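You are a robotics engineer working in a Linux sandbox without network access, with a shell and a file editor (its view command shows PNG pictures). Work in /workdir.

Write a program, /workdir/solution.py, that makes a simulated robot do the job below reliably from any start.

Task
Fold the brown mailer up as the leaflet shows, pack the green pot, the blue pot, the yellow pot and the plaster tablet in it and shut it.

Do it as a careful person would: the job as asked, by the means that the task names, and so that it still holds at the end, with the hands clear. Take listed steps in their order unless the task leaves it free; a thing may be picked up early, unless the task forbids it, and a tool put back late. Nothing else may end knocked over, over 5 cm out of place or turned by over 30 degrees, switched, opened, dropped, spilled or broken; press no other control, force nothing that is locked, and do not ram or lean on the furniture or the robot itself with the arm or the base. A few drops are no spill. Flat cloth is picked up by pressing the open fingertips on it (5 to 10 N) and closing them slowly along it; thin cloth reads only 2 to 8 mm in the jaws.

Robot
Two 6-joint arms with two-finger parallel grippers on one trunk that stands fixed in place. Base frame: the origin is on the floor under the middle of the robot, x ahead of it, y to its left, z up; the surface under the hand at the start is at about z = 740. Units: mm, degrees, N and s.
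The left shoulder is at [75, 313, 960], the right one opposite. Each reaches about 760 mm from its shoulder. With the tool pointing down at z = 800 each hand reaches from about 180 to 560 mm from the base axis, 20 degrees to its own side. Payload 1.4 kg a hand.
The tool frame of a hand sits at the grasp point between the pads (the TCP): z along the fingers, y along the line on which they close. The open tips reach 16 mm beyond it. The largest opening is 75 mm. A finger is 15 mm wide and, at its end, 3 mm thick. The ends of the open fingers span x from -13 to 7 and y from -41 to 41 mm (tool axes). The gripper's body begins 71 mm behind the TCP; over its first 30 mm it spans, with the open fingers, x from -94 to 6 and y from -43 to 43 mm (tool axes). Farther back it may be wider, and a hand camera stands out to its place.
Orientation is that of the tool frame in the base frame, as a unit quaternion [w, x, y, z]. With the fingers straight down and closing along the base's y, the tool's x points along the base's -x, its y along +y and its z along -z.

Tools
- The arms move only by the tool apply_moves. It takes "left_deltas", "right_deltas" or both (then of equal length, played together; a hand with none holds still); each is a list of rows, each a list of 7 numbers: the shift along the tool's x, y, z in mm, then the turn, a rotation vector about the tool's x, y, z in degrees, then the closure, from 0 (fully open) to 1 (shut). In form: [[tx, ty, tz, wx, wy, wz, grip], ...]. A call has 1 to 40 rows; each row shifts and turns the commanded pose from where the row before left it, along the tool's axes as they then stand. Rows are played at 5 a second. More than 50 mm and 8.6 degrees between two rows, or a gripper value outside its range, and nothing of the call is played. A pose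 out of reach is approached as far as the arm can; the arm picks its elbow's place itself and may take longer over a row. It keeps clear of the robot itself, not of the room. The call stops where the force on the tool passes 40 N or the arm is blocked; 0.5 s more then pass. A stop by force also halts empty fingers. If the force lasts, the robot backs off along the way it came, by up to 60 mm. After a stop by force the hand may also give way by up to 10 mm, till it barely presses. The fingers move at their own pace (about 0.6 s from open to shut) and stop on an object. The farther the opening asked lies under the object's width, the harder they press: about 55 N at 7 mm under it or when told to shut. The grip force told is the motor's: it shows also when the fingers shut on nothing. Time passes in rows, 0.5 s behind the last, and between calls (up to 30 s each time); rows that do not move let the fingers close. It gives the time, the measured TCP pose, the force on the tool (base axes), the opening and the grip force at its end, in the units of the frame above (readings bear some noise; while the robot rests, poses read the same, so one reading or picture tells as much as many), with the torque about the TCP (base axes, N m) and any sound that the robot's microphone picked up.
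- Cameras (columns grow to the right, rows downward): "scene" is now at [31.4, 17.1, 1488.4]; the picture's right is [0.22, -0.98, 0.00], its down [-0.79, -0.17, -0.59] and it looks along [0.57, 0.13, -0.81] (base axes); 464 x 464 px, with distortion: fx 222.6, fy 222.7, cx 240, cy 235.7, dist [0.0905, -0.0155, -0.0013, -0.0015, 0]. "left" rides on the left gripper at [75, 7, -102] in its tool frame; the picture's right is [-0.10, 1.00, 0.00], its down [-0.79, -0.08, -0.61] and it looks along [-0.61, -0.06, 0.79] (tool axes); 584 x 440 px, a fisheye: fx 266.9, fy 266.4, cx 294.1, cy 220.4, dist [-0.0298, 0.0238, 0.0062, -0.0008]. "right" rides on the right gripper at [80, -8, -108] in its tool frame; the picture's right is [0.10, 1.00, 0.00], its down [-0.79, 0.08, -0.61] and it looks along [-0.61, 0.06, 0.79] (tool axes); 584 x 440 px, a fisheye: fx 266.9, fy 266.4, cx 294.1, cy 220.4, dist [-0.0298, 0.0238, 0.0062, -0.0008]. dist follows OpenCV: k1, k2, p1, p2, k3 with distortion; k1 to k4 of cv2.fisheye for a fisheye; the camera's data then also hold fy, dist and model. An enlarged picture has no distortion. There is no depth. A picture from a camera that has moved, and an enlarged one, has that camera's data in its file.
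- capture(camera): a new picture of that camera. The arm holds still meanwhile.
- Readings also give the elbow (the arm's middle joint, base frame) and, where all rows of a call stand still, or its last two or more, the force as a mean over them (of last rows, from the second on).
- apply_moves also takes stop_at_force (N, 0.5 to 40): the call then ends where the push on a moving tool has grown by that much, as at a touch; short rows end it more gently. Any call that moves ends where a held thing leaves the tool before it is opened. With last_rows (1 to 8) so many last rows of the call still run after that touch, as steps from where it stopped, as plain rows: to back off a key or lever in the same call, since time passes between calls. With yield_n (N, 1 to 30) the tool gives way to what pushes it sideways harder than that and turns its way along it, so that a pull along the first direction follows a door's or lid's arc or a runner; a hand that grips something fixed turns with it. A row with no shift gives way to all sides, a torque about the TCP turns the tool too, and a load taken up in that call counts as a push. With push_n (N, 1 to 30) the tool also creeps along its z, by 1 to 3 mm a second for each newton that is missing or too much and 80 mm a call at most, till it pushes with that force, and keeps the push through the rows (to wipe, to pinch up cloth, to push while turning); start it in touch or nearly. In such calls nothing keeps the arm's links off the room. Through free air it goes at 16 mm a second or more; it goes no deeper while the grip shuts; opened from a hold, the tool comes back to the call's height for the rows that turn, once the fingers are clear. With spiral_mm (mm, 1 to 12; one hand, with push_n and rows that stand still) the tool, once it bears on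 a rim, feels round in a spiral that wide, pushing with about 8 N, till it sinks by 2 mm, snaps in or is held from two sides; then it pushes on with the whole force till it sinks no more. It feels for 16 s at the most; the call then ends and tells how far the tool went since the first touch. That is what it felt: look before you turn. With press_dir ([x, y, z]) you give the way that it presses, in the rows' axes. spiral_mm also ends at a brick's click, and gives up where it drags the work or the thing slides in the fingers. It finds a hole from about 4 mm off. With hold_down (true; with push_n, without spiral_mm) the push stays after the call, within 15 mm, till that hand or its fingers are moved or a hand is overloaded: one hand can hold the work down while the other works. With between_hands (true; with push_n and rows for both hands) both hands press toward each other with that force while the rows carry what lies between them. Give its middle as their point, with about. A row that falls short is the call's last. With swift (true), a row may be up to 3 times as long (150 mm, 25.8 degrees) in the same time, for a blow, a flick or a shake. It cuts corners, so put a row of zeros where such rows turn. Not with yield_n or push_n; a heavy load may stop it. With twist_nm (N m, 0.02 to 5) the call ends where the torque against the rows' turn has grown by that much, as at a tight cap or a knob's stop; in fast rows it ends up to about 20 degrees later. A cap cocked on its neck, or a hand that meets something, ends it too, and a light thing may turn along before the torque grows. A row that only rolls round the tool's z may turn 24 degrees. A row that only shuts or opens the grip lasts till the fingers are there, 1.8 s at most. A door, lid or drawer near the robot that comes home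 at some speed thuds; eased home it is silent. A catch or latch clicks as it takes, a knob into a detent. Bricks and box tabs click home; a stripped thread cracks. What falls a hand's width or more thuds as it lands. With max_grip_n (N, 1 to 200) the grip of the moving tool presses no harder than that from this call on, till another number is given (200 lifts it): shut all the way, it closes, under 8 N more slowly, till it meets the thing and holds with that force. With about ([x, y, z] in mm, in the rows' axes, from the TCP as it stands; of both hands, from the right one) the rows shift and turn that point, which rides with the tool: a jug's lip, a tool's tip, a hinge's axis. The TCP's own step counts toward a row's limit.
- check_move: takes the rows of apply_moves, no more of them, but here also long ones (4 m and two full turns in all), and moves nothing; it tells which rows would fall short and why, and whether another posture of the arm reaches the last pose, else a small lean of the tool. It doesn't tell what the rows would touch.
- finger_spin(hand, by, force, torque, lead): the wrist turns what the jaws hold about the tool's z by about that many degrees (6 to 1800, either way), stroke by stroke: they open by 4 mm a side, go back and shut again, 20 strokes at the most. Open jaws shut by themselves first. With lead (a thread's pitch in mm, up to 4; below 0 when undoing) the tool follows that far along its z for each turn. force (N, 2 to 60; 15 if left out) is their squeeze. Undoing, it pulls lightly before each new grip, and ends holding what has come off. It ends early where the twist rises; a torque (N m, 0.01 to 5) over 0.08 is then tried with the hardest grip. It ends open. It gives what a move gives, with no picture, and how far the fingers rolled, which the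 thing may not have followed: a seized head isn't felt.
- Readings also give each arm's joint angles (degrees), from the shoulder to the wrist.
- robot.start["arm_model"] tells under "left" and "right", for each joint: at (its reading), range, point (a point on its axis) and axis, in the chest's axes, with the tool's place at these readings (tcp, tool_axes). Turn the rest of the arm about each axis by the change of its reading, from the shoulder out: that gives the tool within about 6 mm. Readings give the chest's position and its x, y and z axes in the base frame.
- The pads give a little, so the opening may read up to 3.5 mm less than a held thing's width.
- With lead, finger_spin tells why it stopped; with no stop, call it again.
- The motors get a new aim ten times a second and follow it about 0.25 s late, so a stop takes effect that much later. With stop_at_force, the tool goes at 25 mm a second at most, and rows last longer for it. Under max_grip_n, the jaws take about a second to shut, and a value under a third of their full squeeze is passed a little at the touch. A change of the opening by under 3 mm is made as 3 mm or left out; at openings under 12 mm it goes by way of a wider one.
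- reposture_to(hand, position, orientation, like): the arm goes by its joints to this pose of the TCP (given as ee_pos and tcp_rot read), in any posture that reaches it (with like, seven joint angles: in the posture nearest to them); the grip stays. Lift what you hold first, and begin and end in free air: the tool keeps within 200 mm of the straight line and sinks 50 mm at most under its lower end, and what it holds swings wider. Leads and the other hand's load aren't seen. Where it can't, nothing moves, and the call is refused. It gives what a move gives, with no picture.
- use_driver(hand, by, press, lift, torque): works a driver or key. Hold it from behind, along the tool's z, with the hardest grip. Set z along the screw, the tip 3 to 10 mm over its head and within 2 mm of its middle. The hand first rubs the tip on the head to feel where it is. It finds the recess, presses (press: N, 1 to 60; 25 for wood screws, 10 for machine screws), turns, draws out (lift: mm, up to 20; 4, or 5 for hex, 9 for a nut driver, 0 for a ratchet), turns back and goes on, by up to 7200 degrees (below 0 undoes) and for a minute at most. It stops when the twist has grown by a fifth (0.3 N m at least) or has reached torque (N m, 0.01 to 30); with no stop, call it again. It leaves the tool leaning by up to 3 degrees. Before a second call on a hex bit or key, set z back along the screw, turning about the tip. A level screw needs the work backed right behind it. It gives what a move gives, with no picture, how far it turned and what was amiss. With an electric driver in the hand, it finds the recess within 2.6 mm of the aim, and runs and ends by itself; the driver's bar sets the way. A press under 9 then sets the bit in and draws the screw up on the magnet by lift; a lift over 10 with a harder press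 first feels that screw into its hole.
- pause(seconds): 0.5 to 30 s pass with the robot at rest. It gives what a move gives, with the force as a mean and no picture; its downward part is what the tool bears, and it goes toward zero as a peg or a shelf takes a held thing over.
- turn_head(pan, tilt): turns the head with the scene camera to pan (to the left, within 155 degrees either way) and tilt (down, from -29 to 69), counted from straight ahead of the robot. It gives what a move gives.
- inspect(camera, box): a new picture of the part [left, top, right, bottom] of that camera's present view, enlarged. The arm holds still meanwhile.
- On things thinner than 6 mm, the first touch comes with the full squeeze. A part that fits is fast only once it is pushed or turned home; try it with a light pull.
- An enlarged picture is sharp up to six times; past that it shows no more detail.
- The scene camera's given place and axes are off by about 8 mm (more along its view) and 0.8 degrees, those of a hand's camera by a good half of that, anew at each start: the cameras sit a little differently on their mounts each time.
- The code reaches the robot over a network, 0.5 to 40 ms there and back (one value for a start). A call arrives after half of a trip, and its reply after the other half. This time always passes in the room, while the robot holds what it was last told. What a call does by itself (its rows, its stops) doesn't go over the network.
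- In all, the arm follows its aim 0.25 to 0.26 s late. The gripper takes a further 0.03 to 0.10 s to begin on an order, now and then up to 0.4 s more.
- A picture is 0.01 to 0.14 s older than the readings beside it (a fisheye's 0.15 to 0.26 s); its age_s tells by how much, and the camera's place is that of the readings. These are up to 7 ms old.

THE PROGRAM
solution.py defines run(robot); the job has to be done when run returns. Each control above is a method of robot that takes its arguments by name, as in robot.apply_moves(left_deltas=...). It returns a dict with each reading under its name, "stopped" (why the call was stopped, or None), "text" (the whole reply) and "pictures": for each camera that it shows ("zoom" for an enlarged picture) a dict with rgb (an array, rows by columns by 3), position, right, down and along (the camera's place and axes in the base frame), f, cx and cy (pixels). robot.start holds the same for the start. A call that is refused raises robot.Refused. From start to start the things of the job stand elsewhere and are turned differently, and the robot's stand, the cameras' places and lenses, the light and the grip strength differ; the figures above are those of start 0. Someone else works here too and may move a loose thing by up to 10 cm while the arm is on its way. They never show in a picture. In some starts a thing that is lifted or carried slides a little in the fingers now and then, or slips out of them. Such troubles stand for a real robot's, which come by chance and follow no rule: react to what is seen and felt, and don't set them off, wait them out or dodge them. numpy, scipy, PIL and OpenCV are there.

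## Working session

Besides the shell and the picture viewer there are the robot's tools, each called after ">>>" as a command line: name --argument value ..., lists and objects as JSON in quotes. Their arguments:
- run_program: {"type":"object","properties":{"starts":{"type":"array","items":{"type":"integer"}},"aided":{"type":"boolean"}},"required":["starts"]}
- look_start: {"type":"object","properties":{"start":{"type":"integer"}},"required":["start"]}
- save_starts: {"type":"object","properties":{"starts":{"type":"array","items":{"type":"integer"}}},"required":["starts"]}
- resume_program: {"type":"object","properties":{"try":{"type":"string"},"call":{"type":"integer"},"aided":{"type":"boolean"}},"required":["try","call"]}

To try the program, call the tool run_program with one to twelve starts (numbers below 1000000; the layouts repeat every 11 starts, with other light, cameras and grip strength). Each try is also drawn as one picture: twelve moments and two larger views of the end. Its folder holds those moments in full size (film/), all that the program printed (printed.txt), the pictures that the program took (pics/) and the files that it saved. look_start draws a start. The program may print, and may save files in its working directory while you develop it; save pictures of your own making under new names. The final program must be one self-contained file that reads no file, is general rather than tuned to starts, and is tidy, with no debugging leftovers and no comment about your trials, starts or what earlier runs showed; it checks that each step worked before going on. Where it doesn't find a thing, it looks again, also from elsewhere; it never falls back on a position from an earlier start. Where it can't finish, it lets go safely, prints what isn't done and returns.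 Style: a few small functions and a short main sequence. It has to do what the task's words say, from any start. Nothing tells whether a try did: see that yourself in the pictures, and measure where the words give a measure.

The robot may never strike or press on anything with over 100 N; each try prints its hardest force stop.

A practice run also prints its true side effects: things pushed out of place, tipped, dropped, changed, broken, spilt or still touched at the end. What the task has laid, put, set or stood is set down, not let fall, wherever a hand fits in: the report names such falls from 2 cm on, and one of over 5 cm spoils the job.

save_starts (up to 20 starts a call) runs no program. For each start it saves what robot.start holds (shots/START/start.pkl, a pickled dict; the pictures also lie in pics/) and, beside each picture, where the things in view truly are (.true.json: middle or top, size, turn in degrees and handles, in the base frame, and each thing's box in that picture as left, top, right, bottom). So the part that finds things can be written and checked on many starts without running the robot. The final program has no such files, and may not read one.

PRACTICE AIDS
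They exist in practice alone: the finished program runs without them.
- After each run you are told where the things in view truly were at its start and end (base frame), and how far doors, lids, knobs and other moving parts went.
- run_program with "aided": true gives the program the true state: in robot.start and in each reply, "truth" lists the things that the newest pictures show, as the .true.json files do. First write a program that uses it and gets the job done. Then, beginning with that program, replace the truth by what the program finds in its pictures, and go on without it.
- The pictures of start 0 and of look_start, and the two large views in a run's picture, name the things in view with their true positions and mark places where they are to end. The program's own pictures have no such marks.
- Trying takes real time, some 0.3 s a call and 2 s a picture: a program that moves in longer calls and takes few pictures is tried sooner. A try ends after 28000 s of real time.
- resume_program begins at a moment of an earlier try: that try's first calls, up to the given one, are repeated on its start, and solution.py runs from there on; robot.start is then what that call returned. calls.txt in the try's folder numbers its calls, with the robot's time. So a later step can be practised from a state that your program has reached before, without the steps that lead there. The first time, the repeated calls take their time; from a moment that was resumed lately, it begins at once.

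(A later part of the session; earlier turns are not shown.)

```bash
cd /workdir; ls; wc -l src/*; cat src/a_geom.py src/b_card.py
```

```text
__pycache__
all_scene.png
cal3.pkl
calib.pkl
camfit.pkl
camfit2.pkl
clear.py
dev.py
dry.py
exp_front.py
guard.pkl
hook.py
kin.py
last_backup.pkl
last_caught.pkl
last_clickL.pkl
last_clickR.pkl
last_earsL.pkl
last_earsR.pkl
last_earsR2.pkl
last_flap.pkl
last_half.pkl
last_leftup.pkl
last_over.pkl
last_packed.pkl
last_pinchB.pkl
last_pinched.pkl
last_preR.pkl
last_rails.pkl
last_rightup.pkl
last_rollL.pkl
last_rollR.pkl
last_rolled.pkl
last_rolled2.pkl
last_rolledL.pkl
last_seatedR.pkl
last_shut.pkl
last_straight.pkl
last_top.pkl
last_touch.pkl
last_up.pkl
last_vgrip.pkl
last_walls.pkl
last_wingR.pkl
last_wings.pkl
lib.py
log.pkl
m.png
m2.png
model.py
mont.py
old_state_walls.pkl
pics
rect.py
runs
s2.py
shots
showlog.py
solution.py
src
start0
state_backup.pkl
state_caught.pkl
state_clickL.pkl
state_clickR.pkl
state_earsL.pkl
state_earsR.pkl
state_earsR2.pkl
state_flap.pkl
state_flat.pkl
state_half.pkl
state_leftup.pkl
state_over.pkl
state_packed.pkl
state_pinchB.pkl
state_pinched.pkl
state_preR.pkl
state_rails.pkl
state_rightup.pkl
state_rollL.pkl
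state_rollR.pkl
state_rolled.pkl
state_rolled2.pkl
state_rolledL.pkl
state_seatedR.pkl
state_shut.pkl
state_straight.pkl
state_top.pkl
state_touch.pkl
state_up.pkl
state_vgrip.pkl
state_walls.pkl
state_wingR.pkl
state_wings.pkl
steps.py
stiff.pkl
t1.py
t10.py
t2.py
t3.py
t4.py
t5.py
t6.py
t7.py
t8.py
t9.py
   76 src/a_geom.py
  155 src/b_card.py
  150 src/c_see.py
   94 src/d_arm.py
   90 src/e_find.py
  183 src/f_move.py
  215 src/g_lay.py
  254 src/h_fold.py
   17 src/i_shut.py
    1 src/j_main.py
 1235 total
import time
from collections import namedtuple

import cv2
import numpy as np
from scipy.optimize import least_squares
from scipy.spatial.transform import Rotation

L, R = 'left', 'right'
SIGN = {L: -1, R: 1}
OTHER = {L: R, R: L}
X, Y, Z = np.eye(3)
TABLE = 740


# ---------------------------------------------------------------- geometry

def vec(*a):
    return np.array(a, float).ravel()


def unit(v):
    return v / np.linalg.norm(v, axis=-1, keepdims=True)


def turn(*rotvec):
    """The rotation matrix of a rotation vector in degrees."""
    return cv2.Rodrigues(np.radians(vec(*rotvec)))[0]


def rotvec(Q):
    return np.degrees(Rotation.from_matrix(Q).as_rotvec())


def heading(deg):
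    return vec(np.cos(np.radians(deg)), np.sin(np.radians(deg)), 0)


def bearing(v):
    return np.degrees(np.arctan2(v[1], v[0]))


def wrap(deg, period=360):
    return (deg + period / 2) % period - period / 2


class Pose:
    """A rigid motion; calling it maps points."""

    def __init__(self, p=(0, 0, 0), Q=np.eye(3)):
        self.p, self.Q = vec(*p), Q

    def __call__(self, P):
        return np.asarray(P, float) @ self.Q.T + self.p

    def __matmul__(self, other):
        return Pose(self(other.p), self.Q @ other.Q)

    def inv(self):
        return Pose(-self.Q.T @ self.p, self.Q.T)

    def moved(self, d, about):
        """Shifted by d[:3] and turned by d[3:] about a point."""
        Q = turn(d[3:])
        return Pose(about + Q @ (self.p - about) + d[:3], Q @ self.Q)

    def minus(self, other):
        return np.r_[self.p - other.p, rotvec(self.Q @ other.Q.T)]


def nudge(d):
    return Pose(d[:3], turn(d[3:]))


def on_table(x, y, yaw):
    return Pose((x, y, TABLE), turn(0, 0, yaw))
from a_geom import *

# ---------------------------------------------------------------- the mailer
# Its frame: origin on the table under the middle of the base, u to the right, v towards the lid, z up.

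def both_sides(points):
    return points + [(-u, v) for u, v in points[::-1]]


def make_panels():
    """name: (parent, a point of the hinge, the way out from the hinge, outline in the flat blank)"""
    panels = {
        'base': (None, (0, 0), (0, 0), both_sides([(103.3, -49.2), (103.3, 49)])),
        'front': ('base', (0, -49.2), (0, -1), both_sides([(2, -89), (8, -92), (11, -100), (99.7, -100), (99.7, -49.2)])),
        'back': ('base', (0, 49), (0, 1), both_sides([(99.7, 49), (99.7, 100.3)])),
        'lid': ('back', (0, 100.3), (0, 1), both_sides([(91.7, 100.3), (91.7, 194.4)])),
        'flap': ('lid', (0, 194.4), (0, 1), both_sides([(87, 194.4), (87, 219), (84, 230), (77, 237), (67, 240)]))}
    ear = [(99.7, 51), (140, 51), (144.5, 55), (144.5, 82), (120, 97), (99.7, 98)]
    for h, s in SIGN.items():
        for name, parent, u, outline in (
                ('front ear', 'front', 99.7, [(u, -v) for u, v in ear]),
                ('back ear', 'back', 99.7, ear),
                ('outer', 'base', 103.3, [(103.3, -50), (154.5, -50), (154.5, 50), (103.3, 50)]),
                ('top', h + ' outer', 154.5, [(154.5, -46), (161.2, -46), (161.2, 46), (154.5, 46)]),
                ('inner', h + ' top', 161.2, [(161.2, -46), (210, -43.5), (210, -10), (212.5, -10),
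                                              (212.5, 10), (210, 10), (210, 43.5), (161.2, 46)]),
                ('wing', 'lid', 91.7, [(91.7, 103), (107, 109), (119, 119), (128, 132), (133, 146), (133, 174), (91.7, 189)])):
            panels[f'{h} {name}'] = (parent, (s * u, 0), (s, 0), [(s * a, b) for a, b in outline])
    return panels


PANELS = make_panels()
NAMES = list(PANELS)
HINGES = NAMES[1:]
MIDDLE = vec(0, 45, 0)            # of the flat blank
HINGE_POINT = np.array([(*PANELS[n][1], 0) for n in HINGES])
HINGE_AXIS = np.cross([(*PANELS[n][2], 0) for n in HINGES], Z)
RIM, FOLD, DARK = range(3)        # kinds of edge: card against the room, card against card, a finger's
OUTLINES = [np.c_[p[3], np.zeros(len(p[3]))] for p in PANELS.values()]


def make_tables():
    """Which hinges move each panel, a map of the flat blank, and samples of the panels' edges."""
    chain, chart, edges = np.eye(len(NAMES)), np.full((400, 480), 255, np.uint8), []
    for k, (parent, _, _, _) in enumerate(PANELS.values()):
        if parent:
            chain[k] += chain[NAMES.index(parent)]
        P = OUTLINES[k]
        cv2.fillPoly(chart, [np.int32((P[:, :2] + (240, 130)) * 8)], k, shift=3)
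        sense = np.sign(np.cross(P, np.roll(P, -1, 0))[:, 2].sum())
        for a, b in zip(P, np.roll(P, -1, 0)):
            n = round(np.linalg.norm(b - a) / 5)
            edges += [(k, *(a + (b - a) * (i + .5) / n), *(sense * unit(b - a))) for i in range(n)]
    edges = np.array(edges)
    return chain, chart, edges[:, 0].astype(int), edges[:, 1:4], edges[:, 4:]


CHAIN, CHART, EDGE_PANEL, EDGE_POINT, EDGE_WAY = make_tables()


def panel_at(flat):
    """The index of the panel at points of the flat blank, 255 for none."""
    i = np.clip(np.rint(flat[..., :2] + (240, 130)), 0, (479, 399)).astype(int)
    return CHART[i[..., 1], i[..., 0]]


EDGE_NEXT = panel_at(EDGE_POINT + 1.6 * np.cross(EDGE_WAY, Z))


def cast(poses, eye, P):
    """For rays from eye through P: the distance at which each meets each panel, inf where it misses."""
    rays, reach = unit(P - eye), np.full((len(poses), len(P)), np.inf)
    for k, pose in enumerate(poses):
        e, d = pose.inv()(eye), rays @ pose.Q
        t = -e[2] / np.where(np.abs(d[:, 2]) < 1e-6, 1e-6, d[:, 2])
        hit = (t > 0) & (panel_at(e + d * t[:, None]) == k)
        reach[k, hit] = t[hit]
    return reach


def rigid_motion(P, about):
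    """How points move per mm of shift and per degree of turn about a point."""
    arms = np.radians(np.cross(np.eye(3), (P - about)[:, None]))
    return np.concatenate([np.broadcast_to(np.eye(3), arms.shape), arms], 1)


class Mailer:
    """Where the mailer lies and how far each hinge is folded."""

    def __init__(self, pose, angles=None):
        self.pose, self.angles = pose, {**dict.fromkeys(HINGES, 0.), **(angles or {})}

    def folded(self, angles):
        return Mailer(self.pose, {**self.angles, **angles})

    def moved(self, d):
        return Mailer(self.pose.moved(d[:6], self.pose.p), {n: self.angles[n] + a for n, a in zip(HINGES, d[6:])})

    def panels(self):
        """The pose of each panel: from the flat blank to the room."""
        poses = {'base': self.pose @ Pose((0, 0, 1.5))}
        for name, p, axis in zip(HINGES, HINGE_POINT, HINGE_AXIS):
            Q = turn(axis * self.angles[name])
            poses[name] = poses[PANELS[name][0]] @ Pose(p - Q @ p, Q)
        return list(poses.values())

    def solids(self):
        return [self.pose.inv()(pose(P)) for pose, P in zip(self.panels(), OUTLINES)]

    def edges(self, eye):
        """The edges seen from eye: their places, ways out, kinds, and how they move with pose and hinges."""
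        poses, k = self.panels(), EDGE_PANEL
        Q, p = np.array([t.Q for t in poses]), np.array([t.p for t in poses])
        P, way = np.einsum('nij,nj->ni', Q[k], EDGE_POINT) + p[k], np.einsum('nij,nj->ni', Q[k], EDGE_WAY)
        normal, ray, far = Q[k, :, 2], unit(P - eye), np.linalg.norm(P - eye, axis=1)
        out = unit(np.cross(way, ray))
        out *= np.sign((out * np.cross(way, normal)).sum(1))[:, None]
        joined = EDGE_NEXT < 255
        flush = joined & (np.abs((Q[EDGE_NEXT % 255, :, 2] * normal).sum(1)) > .85)
        hits = cast(poses, eye, P)
        hits[k, np.arange(len(k))] = np.inf
        shown = ~flush & (hits.min(0) > far - 4) & (np.abs((way * ray).sum(1)) < .93)
        k, P, out, normal, joined, far = (a[shown] for a in (k, P, out, normal, joined, far))
        P = P + out * np.where(joined, 1.5, 1.5 * np.abs((out * normal).sum(1)))[:, None]
        behind = np.minimum(cast(poses, eye, P + out * 1.5), cast(poses, eye, P + out * 4.5))
        beside = np.abs(normal @ Q[:, :, 2].T).T > .97
        plain = (beside & (np.abs(behind - far) < 9)).any(0)
        axes, points = np.einsum('nij,nj->ni', Q[1:], HINGE_AXIS), np.einsum('nij,nj->ni', Q[1:], HINGE_POINT) + p[1:]
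        swing = np.radians(np.cross(axes, P[:, None] - points)) * CHAIN[k, 1:, None]
        motion = np.concatenate([rigid_motion(P, self.pose.p), swing], 1)
        return tuple(a[~plain] for a in (P, out, np.where(np.isinf(behind.min(0)), RIM, FOLD), motion))


FINGER_OUTLINE = np.array([(6, 14.7, -30), (6, 10.2, -20), (6, 6.7, -10), (6, 5.1, 0), (6, 3.6, 8), (6, 2.4, 13.5), (6, .2, 14.3),
                           (-4.6, 0, 15.5), (-11.5, 0, 8), (-18.4, 0, 0), (-24.8, 0, -10), (-31, 0, -20)])


class Fingers:
    """The outline of a hand's fingers as its own camera sees it."""

    def __init__(self, pose, width):
        self.pose, self.width = pose, width

    def moved(self, d):
        return Fingers(self.pose.moved(d, self.pose.p), self.width)

    def edges(self, eye):
        P, out = [], []
        for s in (-1, 1):
            line = self.pose((FINGER_OUTLINE + (0, self.width / 2, 0)) * (1, s, 1))
            for a, b in zip(line, line[1:]):
                for t in (.17, .5, .83):
                    P.append(a + (b - a) * t)
                    out.append(s * unit(np.cross(P[-1] - eye, b - a)))
        return np.array(P), np.array(out), np.full(len(P), DARK), rigid_motion(np.array(P), self.pose.p)
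```

```bash
cd /workdir; cat src/c_see.py src/d_arm.py src/e_find.py
```

```text
from b_card import *

# ---------------------------------------------------------------- pictures

CARD_TINT = vec(.165, .245)       # log(R/G), log(G/B) of the card against white


def sample(image, uv):
    """The image at pixel places (rows of points), nan outside."""
    uv = np.nan_to_num(uv - .5).astype(np.float32)
    return cv2.remap(image, uv[..., 0], uv[..., 1], cv2.INTER_LINEAR, borderValue=(np.nan,) * 4)


def project(c, pose, P):
    """The pixels at which a lens with a pose sees points."""
    x, y, z = np.moveaxis(pose.inv()(P), -1, 0)
    if c.get('model') == 'fisheye':
        r = np.hypot(x, y) + 1e-9
        t = np.minimum(np.arctan2(r, z), 1.5)
        k = t * np.polyval([*c['dist'][::-1], 1], t * t) / r
        a, b = x * k, y * k
    else:
        a, b = x / np.maximum(z, 1), y / np.maximum(z, 1)
        k1, k2, p1, p2, k3 = c.get('dist', [0] * 5)
        rr = a * a + b * b
        k = np.polyval([k3, k2, k1, 1], np.minimum(rr, 3))
        a, b = a * k + 2 * p1 * a * b + p2 * (rr + 2 * a * a), b * k + p1 * (rr + 2 * b * b) + 2 * p2 * a * b
    return np.stack([c['cx'] + c['f'] * a, c['cy'] + c.get('fy', c['f']) * b], -1)


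class View:
    """A picture, its camera's pose, and the spheres round the robot's parts that may hide things."""

    def __init__(self, picture, pose=None, spheres=np.zeros((0, 4))):
        self.lens, self.pose, self.spheres = picture, pose or camera_pose(picture), spheres
        x = np.log(cv2.GaussianBlur(picture['rgb'].astype(np.float32), (0, 0), .8) + 6)
        tint = -np.diff(x, axis=2)
        white = (x[..., 1] > np.log(95)) & (np.abs(tint).max(2) < .2)
        self.tint = tint - (np.median(tint[white][::7], 0) if white.any() else 0)
        self.light = x[..., 1] - (np.median(x[..., 1][white][::7]) if white.any() else 5)
        brown = self.tint @ (CARD_TINT / (CARD_TINT @ CARD_TINT))
        stray = np.abs(self.tint @ (unit(CARD_TINT)[::-1] * (1, -1)))
        self.brown = (np.clip(brown, 0, 1.4) * (stray < .07 + .04 * brown) * (brown < 3)).astype(np.float32)
        self.brown[x[..., 1] < np.log(15)] = np.nan

    def project(self, P):
        return project(self.lens, self.pose, P)

    def hidden(self, P, margin=0):
        """Which points have a part of the robot in front of them."""
        ray, C = P - self.pose.p, self.spheres[:, :3] - self.pose.p
        along = unit(ray) @ C.T
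        near = (C * C).sum(1) - along ** 2 < (self.spheres[:, 3] + margin * np.linalg.norm(C, axis=1)) ** 2
        return (near & (along > 0) & (along < np.linalg.norm(ray, axis=1)[:, None] + self.spheres[:, 3])).any(1)


def camera_pose(picture):
    axes = np.array([picture[k] for k in ('right', 'down', 'along')], float).T
    return Pose(picture['position'], Rotation.from_matrix(axes).as_matrix())


def edge_offsets(view, P, out, kind, reach):
    """How many mm outside each place the picture has its edge, how sure that is, and the way in which it is measured."""
    uv = view.project(P)
    slope = np.stack([view.project(P + d) - uv for d in np.eye(3)], -1)
    along = unit(np.einsum('nij,nj->ni', slope, np.cross(out, P - view.pose.p)))
    normal = along[:, ::-1] * (1, -1)
    way = np.einsum('ni,nij->nj', normal, slope)
    scale = np.linalg.norm(way, axis=1) * np.sign((way * out).sum(1))
    pixel = np.maximum(1 / np.abs(scale), reach / 14)
    n = int(np.clip(reach / np.median(pixel), 2, 14))
    steps = np.arange(-n - 3, n + 4)
    line = uv[:, None] + (normal * (scale * pixel)[:, None])[:, None] * steps[:, None]
    brown, light = (sum(sample(m, line + along[:, None] * d) for d in (-1.2, 1.2)) / 2 for m in (view.brown, view.light))
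    kind = kind[:, None]
    value = np.where(kind == RIM, brown, np.where(kind == FOLD, light * 4, -2 * np.exp(light)))

    def sides(b):
        return (b[:, :-6] + b[:, 1:-5] + b[:, 2:-4]) / 3, (b[:, 4:-2] + b[:, 5:-1] + b[:, 6:]) / 3

    fall, (inside, outside) = np.subtract(*sides(value)), sides(brown)
    fall = np.where(kind == FOLD, np.minimum(np.abs(fall), 1 + np.abs(fall) / 10) * (inside > .6) * (outside > .6), fall)
    fall = np.nan_to_num(fall * np.where(kind == RIM, outside < .6, (kind == FOLD) | (sides(light)[0] < -.7)))
    best, rows = np.argmax(fall - .3 * np.abs(steps[3:-3]) / n, 1), np.arange(len(P))
    window = value[rows[:, None], best[:, None] + np.arange(7)]
    high, low = window[:, :2].mean(1)[:, None], window[:, 5:].mean(1)[:, None]
    part = np.clip((window[:, 1:6] - low) / np.where(high == low, 1, high - low), 0, 1).sum(1)
    sure = np.clip(fall[rows, best] / .3 - 1, 0, 1) * np.where(kind[:, 0] == FOLD, .5, 1)
    seen = np.isfinite(brown[:, n + 3]) | (kind[:, 0] == DARK)
    return np.nan_to_num(best - n + part - 2.5) * pixel, sure, way / scale[:, None], seen


def measure(view, model, reach, shift=0):
    """The model's edges in a view: their offsets, weights, kinds, and their rates with the model's values and a shift."""
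    P, out, kind, motion = model.edges(view.pose.p - shift)
    keep = ~view.hidden(P + shift, .02) | (kind == DARK)
    if keep.sum() < 3:
        return np.zeros(0), np.zeros(0), np.zeros(0), np.zeros((0, motion.shape[1])), np.zeros((0, 3))
    offset, sure, way, seen = edge_offsets(view, P[keep] + shift, out[keep], kind[keep], reach)
    return tuple(a[seen] for a in (offset, sure, kind[keep], np.einsum('ni,nji->nj', way, motion[keep]), way))


def fit(views, model, slack, reaches=(20, 14, 9, 6, 4, 3)):
    """Moves the model, within about its slack, till its edges lie on those of the views; the first view sets the place.

    Gives the model and the information matrix of its values."""
    n = len(slack)
    stiff = vec(*slack, *[2.5] * (3 * len(views) - 3)) ** -2
    d = np.zeros(len(stiff))
    for reach in reaches:
        now, shifts, parts = model.moved(d[:n]), np.r_[0, 0, 0, d[n:]].reshape(-1, 3), []
        for i, view in enumerate(views):
            offset, sure, _, rate, way = measure(view, now, reach, shifts[i])
            parts.append((offset, sure, np.c_[rate, np.kron(np.eye(len(views))[i, 1:], way)]))
        offset, sure, J = map(np.concatenate, zip(*parts))
        step = 0 * d
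        for i in range(1, 5):
            w = sure / (1 + ((offset - J @ step) / max(1.5, reach / 2 / i)) ** 2) ** 2 / 3
            info = J.T @ (J * w[:, None]) + np.diag(stiff)
            step = np.linalg.solve(info, J.T @ (w * offset) - stiff * d)
        d += step
    return model.moved(d[:n]), np.linalg.inv(np.linalg.inv(info)[:n, :n])


def support(views, model, within=2.5):
    """How many of the model's edge samples the views bear out, and how many they should."""
    found = due = 0
    for view in views:
        offset, sure, kind, _, _ = measure(view, model, within * 1.5)
        found += (sure * np.exp(-(offset / within) ** 2)).sum()
        due += np.where(kind == FOLD, .35, 1).sum()
    return found, due


def settle(views, mailer, doubt):
    """The mailer fitted to the views, with doubtful hinges searched over their ranges; and the share of its edges found."""
    def slack(loose):
        return np.r_[15, 15, 1, .5, .5, 6, [loose if n in doubt else 5 if abs(mailer.angles[n]) > 6 else 2 for n in HINGES]]

    def merit(m):
        found, due = support(views, m)
        return found - .3 * due

    mailer = fit(views, mailer, slack(20), (24, 18, 12, 8, 6, 4, 3))[0]
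    for name, (low, high) in doubt.items():
        mailer = max((mailer.folded({name: a}) for a in [mailer.angles[name], *range(low, high + 1, 5)]), key=merit)
    if doubt:
        mailer = fit(views, mailer, slack(5), (6, 4, 3))[0]
    found, due = support(views, mailer)
    return mailer, found / max(due, 30)
from c_see import *

# ---------------------------------------------------------------- the arms

JOINTS = [0, 1, 3, 4, 5, 6]
SPRING = vec(80, 80, 80, 10, 10, 10)          # N m / rad
FRICTION = vec(.2, .7, .55, .48, .42, .3)     # degrees of lag


def reading_pose(reply, h):
    w, x, y, z = reply[h + '_tcp_rot']
    return Pose(reply[h + '_ee_pos'], Rotation.from_quat([x, y, z, w]).as_matrix())


class Arm:
    """An arm's kinematics, and what the pictures tell of the errors of its joints and of its camera's mount."""

    def __init__(self, start, h):
        model, chest = start['arm_model'][h], vec(start['chest position'])
        self.zero, self.limits, self.points, self.axes = (np.array(model[k], float)[JOINTS] for k in ('at', 'range', 'point', 'axis'))
        self.points, self.axes = self.points + chest, unit(self.axes)
        self.tool = Pose(model['tcp'] + chest, Rotation.from_matrix(np.transpose(model['tool_axes'])).as_matrix())
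        self.told_mount = self.mount = reading_pose(start, h).inv() @ camera_pose(start['pictures'][h])
        self.error = np.zeros(6)

    def forward(self, q):
        """The tool's pose, and a point and the axis of each joint."""
        pose, points, axes = Pose(), [], []
        for p, axis, angle in zip(self.points, self.axes, q - self.zero):
            points.append(pose(p))
            axes.append(pose.Q @ axis)
            Q = turn(axis * angle)
            pose = pose @ Pose(p - Q @ p, Q)
        return pose @ self.tool, np.array(points), np.array(axes)

    def inverse(self, goal, q):
        """The joint angles near q that come closest to a pose, and by how many mm they miss it."""
        for _ in range(60):
            pose, points, axes = self.forward(q)
            miss = np.r_[goal.p - pose.p, 200 * cv2.Rodrigues(goal.Q @ pose.Q.T)[0].ravel()]
            if np.linalg.norm(miss) < .05:
                break
            J = np.c_[np.cross(axes, pose.p - points), 200 * axes].T
            step = np.degrees(np.linalg.solve(J.T @ J + 25 * np.eye(6), J.T @ miss))
            q = np.clip(q + step * min(1, 20 / np.abs(step).max()), *(self.limits + (1, -1)).T)
        return q, np.linalg.norm(miss)

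    def spheres(self, q, width):
        """Spheres that cover the hand and the links."""
        pose, points, _ = self.forward(q)
        hand = [(x, s * (width + t) / 2, z, t / 2 + 4) for s in (-1, 1)
                for z, back, t in ((13, -4, 3), (5, -11, 5), (-4, -18, 7), (-14, -28, 11), (-26, -45, 17), (-42, -80, 26), (-60, -94, 26))
                for x in np.arange(6 - t / 2, back, -max(t, 6))]
        hand += [(x, y, -80, 26) for x in (-12, -45, -78) for y in (-38, 0, 38)] + [(-44, 0, -120, 44), (25, 0, -130, 18), (80, 0, -115, 32)]
        hand = np.array(hand)
        links = [np.c_[np.linspace(points[i], points[i + 1], n), np.full(n, r)] for i, n, r in ((1, 7, 58), (2, 8, 52), (3, 3, 48), (4, 2, 44))]
        return np.vstack([np.c_[pose(hand[:, :3]), hand[:, 3]], *links])


def calibrate(arms, blank, sightings):
    """The errors of joints and camera mounts that best explain where the cameras saw the flat blank and the fingers.

    A sighting is (camera, joint angles, pose of the blank or fingers in that camera's frame, its covariance there, is it the fingers)."""
    camera_slack = vec(4, 4, 10, .6, .6, .6)
    slack = np.r_[30, 30, 5, 2 * camera_slack, np.tile(np.r_[1, 1, 1, 2, 2, 3, camera_slack], 2)]
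    weights = [np.linalg.cholesky(np.linalg.inv(s[3] + np.diag(vec(1, 1, 1, .2, .2, .2) ** 2))).T for s in sightings]

    def unpack(x):
        x = x * slack
        own = {h: (d[:6], arms[h].told_mount @ nudge(d[6:])) for h, d in zip((L, R), x[9:].reshape(2, 12))}
        return blank.moved(vec(x[0], x[1], 0, 0, 0, x[2]), blank.p), nudge(x[3:9]), own

    def misfit(x):
        place, head, own = unpack(x)
        parts = [x]
        for (camera, at, seen, _, fingers), weight in zip(sightings, weights):
            if camera == 'scene':
                due = (at @ head).inv() @ place
            else:
                error, mount = own[camera]
                due = mount.inv() if fingers else (arms[camera].forward(at + error)[0] @ mount).inv() @ place
            parts.append(weight @ due.minus(seen))
        return np.concatenate(parts)

    result = least_squares(misfit, np.zeros(len(slack)), loss='soft_l1', f_scale=3, max_nfev=12)
    place, head, own = unpack(result.x)
    for h, arm in arms.items():
        arm.error, arm.mount = own[h]
    return place, head, result


def sighting(camera, at, view, model, info):
    back = np.kron(np.eye(2), view.pose.Q.T)
    return camera, at, view.pose.inv() @ model.pose, back @ np.linalg.inv(info)[:6, :6] @ back.T, isinstance(model, Fingers)
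from d_arm import *

# ---------------------------------------------------------------- finding things

POT = np.array([heading(a) * 18 + z * Z for a in range(0, 360, 20) for z in (19, 28)])
TABLET = np.array([(a * 24, b * 16, z) for a in (-1, 1) for b in (-1, 1) for z in (0, 20)], float)
Kind = namedtuple('Kind', 'tint hue_range solid yaws width')
THINGS = {'green pot': Kind((-.2, .32), 22, POT, [0], 36),
          'blue pot': Kind((-.31, -.33), 22, POT, [0], 36),
          'yellow pot': Kind((.19, .7), 10, POT, [0], 36),
          'plaster tablet': Kind((.15, .07), 19, TABLET, range(0, 180, 5), 48)}


def grid(middle, span, cell):
    """Level points round a middle; rows run along y and columns along x."""
    steps = np.arange(-(span // cell), span // cell + 1) * cell
    return middle + np.stack(np.meshgrid(steps, steps, 0), -1)[:, :, 0]


def chart(view, image, points, unknown):
    """What an image shows at the points of a grid."""
    hidden = view.hidden(points[::4, ::4].reshape(-1, 3)).reshape(points[::4, ::4].shape[:2])
    values = sample(image, view.project(points))
    hidden = np.kron(hidden, np.ones((4, 4), bool))[:len(points), :len(points)]
    return np.where(hidden | np.isnan(values), unknown, values).astype(np.float32)


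def match(view, likeness, solids, middle, span, cell, yaws):
    """The place and turn on the table, within a span of a middle, at which solids best cover the likeness; and how well."""
    top, eye, best = max(s[:, 2].max() for s in solids) * .8, view.pose.p, (-1, None)
    middle = vec(*middle[:2], TABLE + top)
    shadows = [[on_table(*middle[:2], yaw)(s) - eye for s in solids] for yaw in yaws]
    shadows = [[(eye + s * (middle[2] - eye[2]) / s[:, 2:] - middle)[:, :2] / cell for s in each] for each in shadows]
    ring = int(np.ceil(max(7, 2.5 * cell) / cell))
    half = int(max(np.abs(s).max() for each in shadows for s in each)) + ring + 1
    points = grid(middle, span + half * cell, cell)
    seen = chart(view, likeness.astype(np.float32), points, .4)
    for yaw, each in zip(yaws, shadows):
        shape = np.zeros((2 * half + 1,) * 2, np.uint8)
        for s in each:
            cv2.fillConvexPoly(shape, cv2.convexHull(np.int32((s + half) * 16)), 1, shift=4)
        rim = cv2.dilate(shape, cv2.getStructuringElement(cv2.MORPH_ELLIPSE, (2 * ring + 1,) * 2)) - shape
        scores = cv2.matchTemplate(seen, np.float32(shape / shape.sum() - rim / rim.sum()), cv2.TM_CCORR)
        _, score, _, (i, j) = cv2.minMaxLoc(scores)
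        if score > best[0]:
            best = score, on_table(*points[j + half, i + half, :2], yaw)
    return best


def find_thing(view, name, middle, span):
    """The pose of a pot or the tablet near a place, and how well it matches."""
    kind = THINGS[name]
    ratio = view.tint.astype(np.float32).view(np.complex64)[..., 0] / complex(*kind.tint)
    likeness = (np.abs(np.angle(ratio, deg=True)) < kind.hue_range) & (np.abs(ratio) > .5) & (np.abs(ratio) < 2.6) & (view.light > -1.3)
    likeness = likeness * np.clip((view.light + 1.5) / .8, 0, 1)
    pose = match(view, likeness, [kind.solid], middle, span, 2.5, kind.yaws[::3])[1]
    return match(view, likeness, [kind.solid], pose.p, 9, .75, kind.yaws)


def find_mailer(view, mailer, middle, span, yaws):
    likeness = np.where(np.isnan(view.brown), .4, (view.brown > .55) & (view.tint @ unit(CARD_TINT) < .7))
    return Mailer(match(view, likeness, mailer.solids(), middle, span, 5, yaws)[1], mailer.angles)


Table = namedtuple('Table', 'front left points room')


def find_table(view, blank):
    """The table's front and left edge, and for points on it the distance to the nearest thing or edge."""
    points = grid(vec(450, 0, TABLE), 550, 2.5)
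    xs, ys, (x, y, _) = points[0, :, 0], points[:, 0, 1], blank.pose(MIDDLE)
    light, a, b = (chart(view, m, points, np.nan) for m in (view.light, *np.moveaxis(view.tint, -1, 0).copy()))
    plain = np.hypot(a, b) < .11
    top = np.where(plain, light, np.nan)

    def edge(top, light, places):
        """Going outwards, the first line along which the light falls."""
        fall = np.nan_to_num(np.sort(np.nan_to_num(top[:, :-4] - light[:, 4:], nan=-9), 0))
        count = (fall > -9).sum(0)
        fall = fall[np.minimum(len(fall) - (count * .6).astype(int), len(fall) - 1), np.arange(len(count))] * (count > 25)
        first = np.argmax(np.r_[fall > .07, True])
        return places[min(first + 2 + np.argmax(np.r_[fall[first:first + 4], 0]), len(places) - 1)]

    across, nearer = np.abs(ys) < 250, np.flatnonzero((xs < x) & (xs > 170))[::-1]
    front = edge(top[across][:, nearer], light[across][:, nearer], xs[nearer])
    along = (xs > front + 15) & (xs < front + 350)
    left = edge(top[ys > y][:, along].T, light[ys > y][:, along].T, ys[ys > y])
    free = cv2.blur(np.float32(plain & (light > -.8)), (3, 3)) > .5
    free &= (xs > front) & (xs < front + 350) & (ys < left)[:, None]
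    return Table(front, left, points, cv2.distanceTransform(np.uint8(free), cv2.DIST_L2, 5) * 2.5)
```

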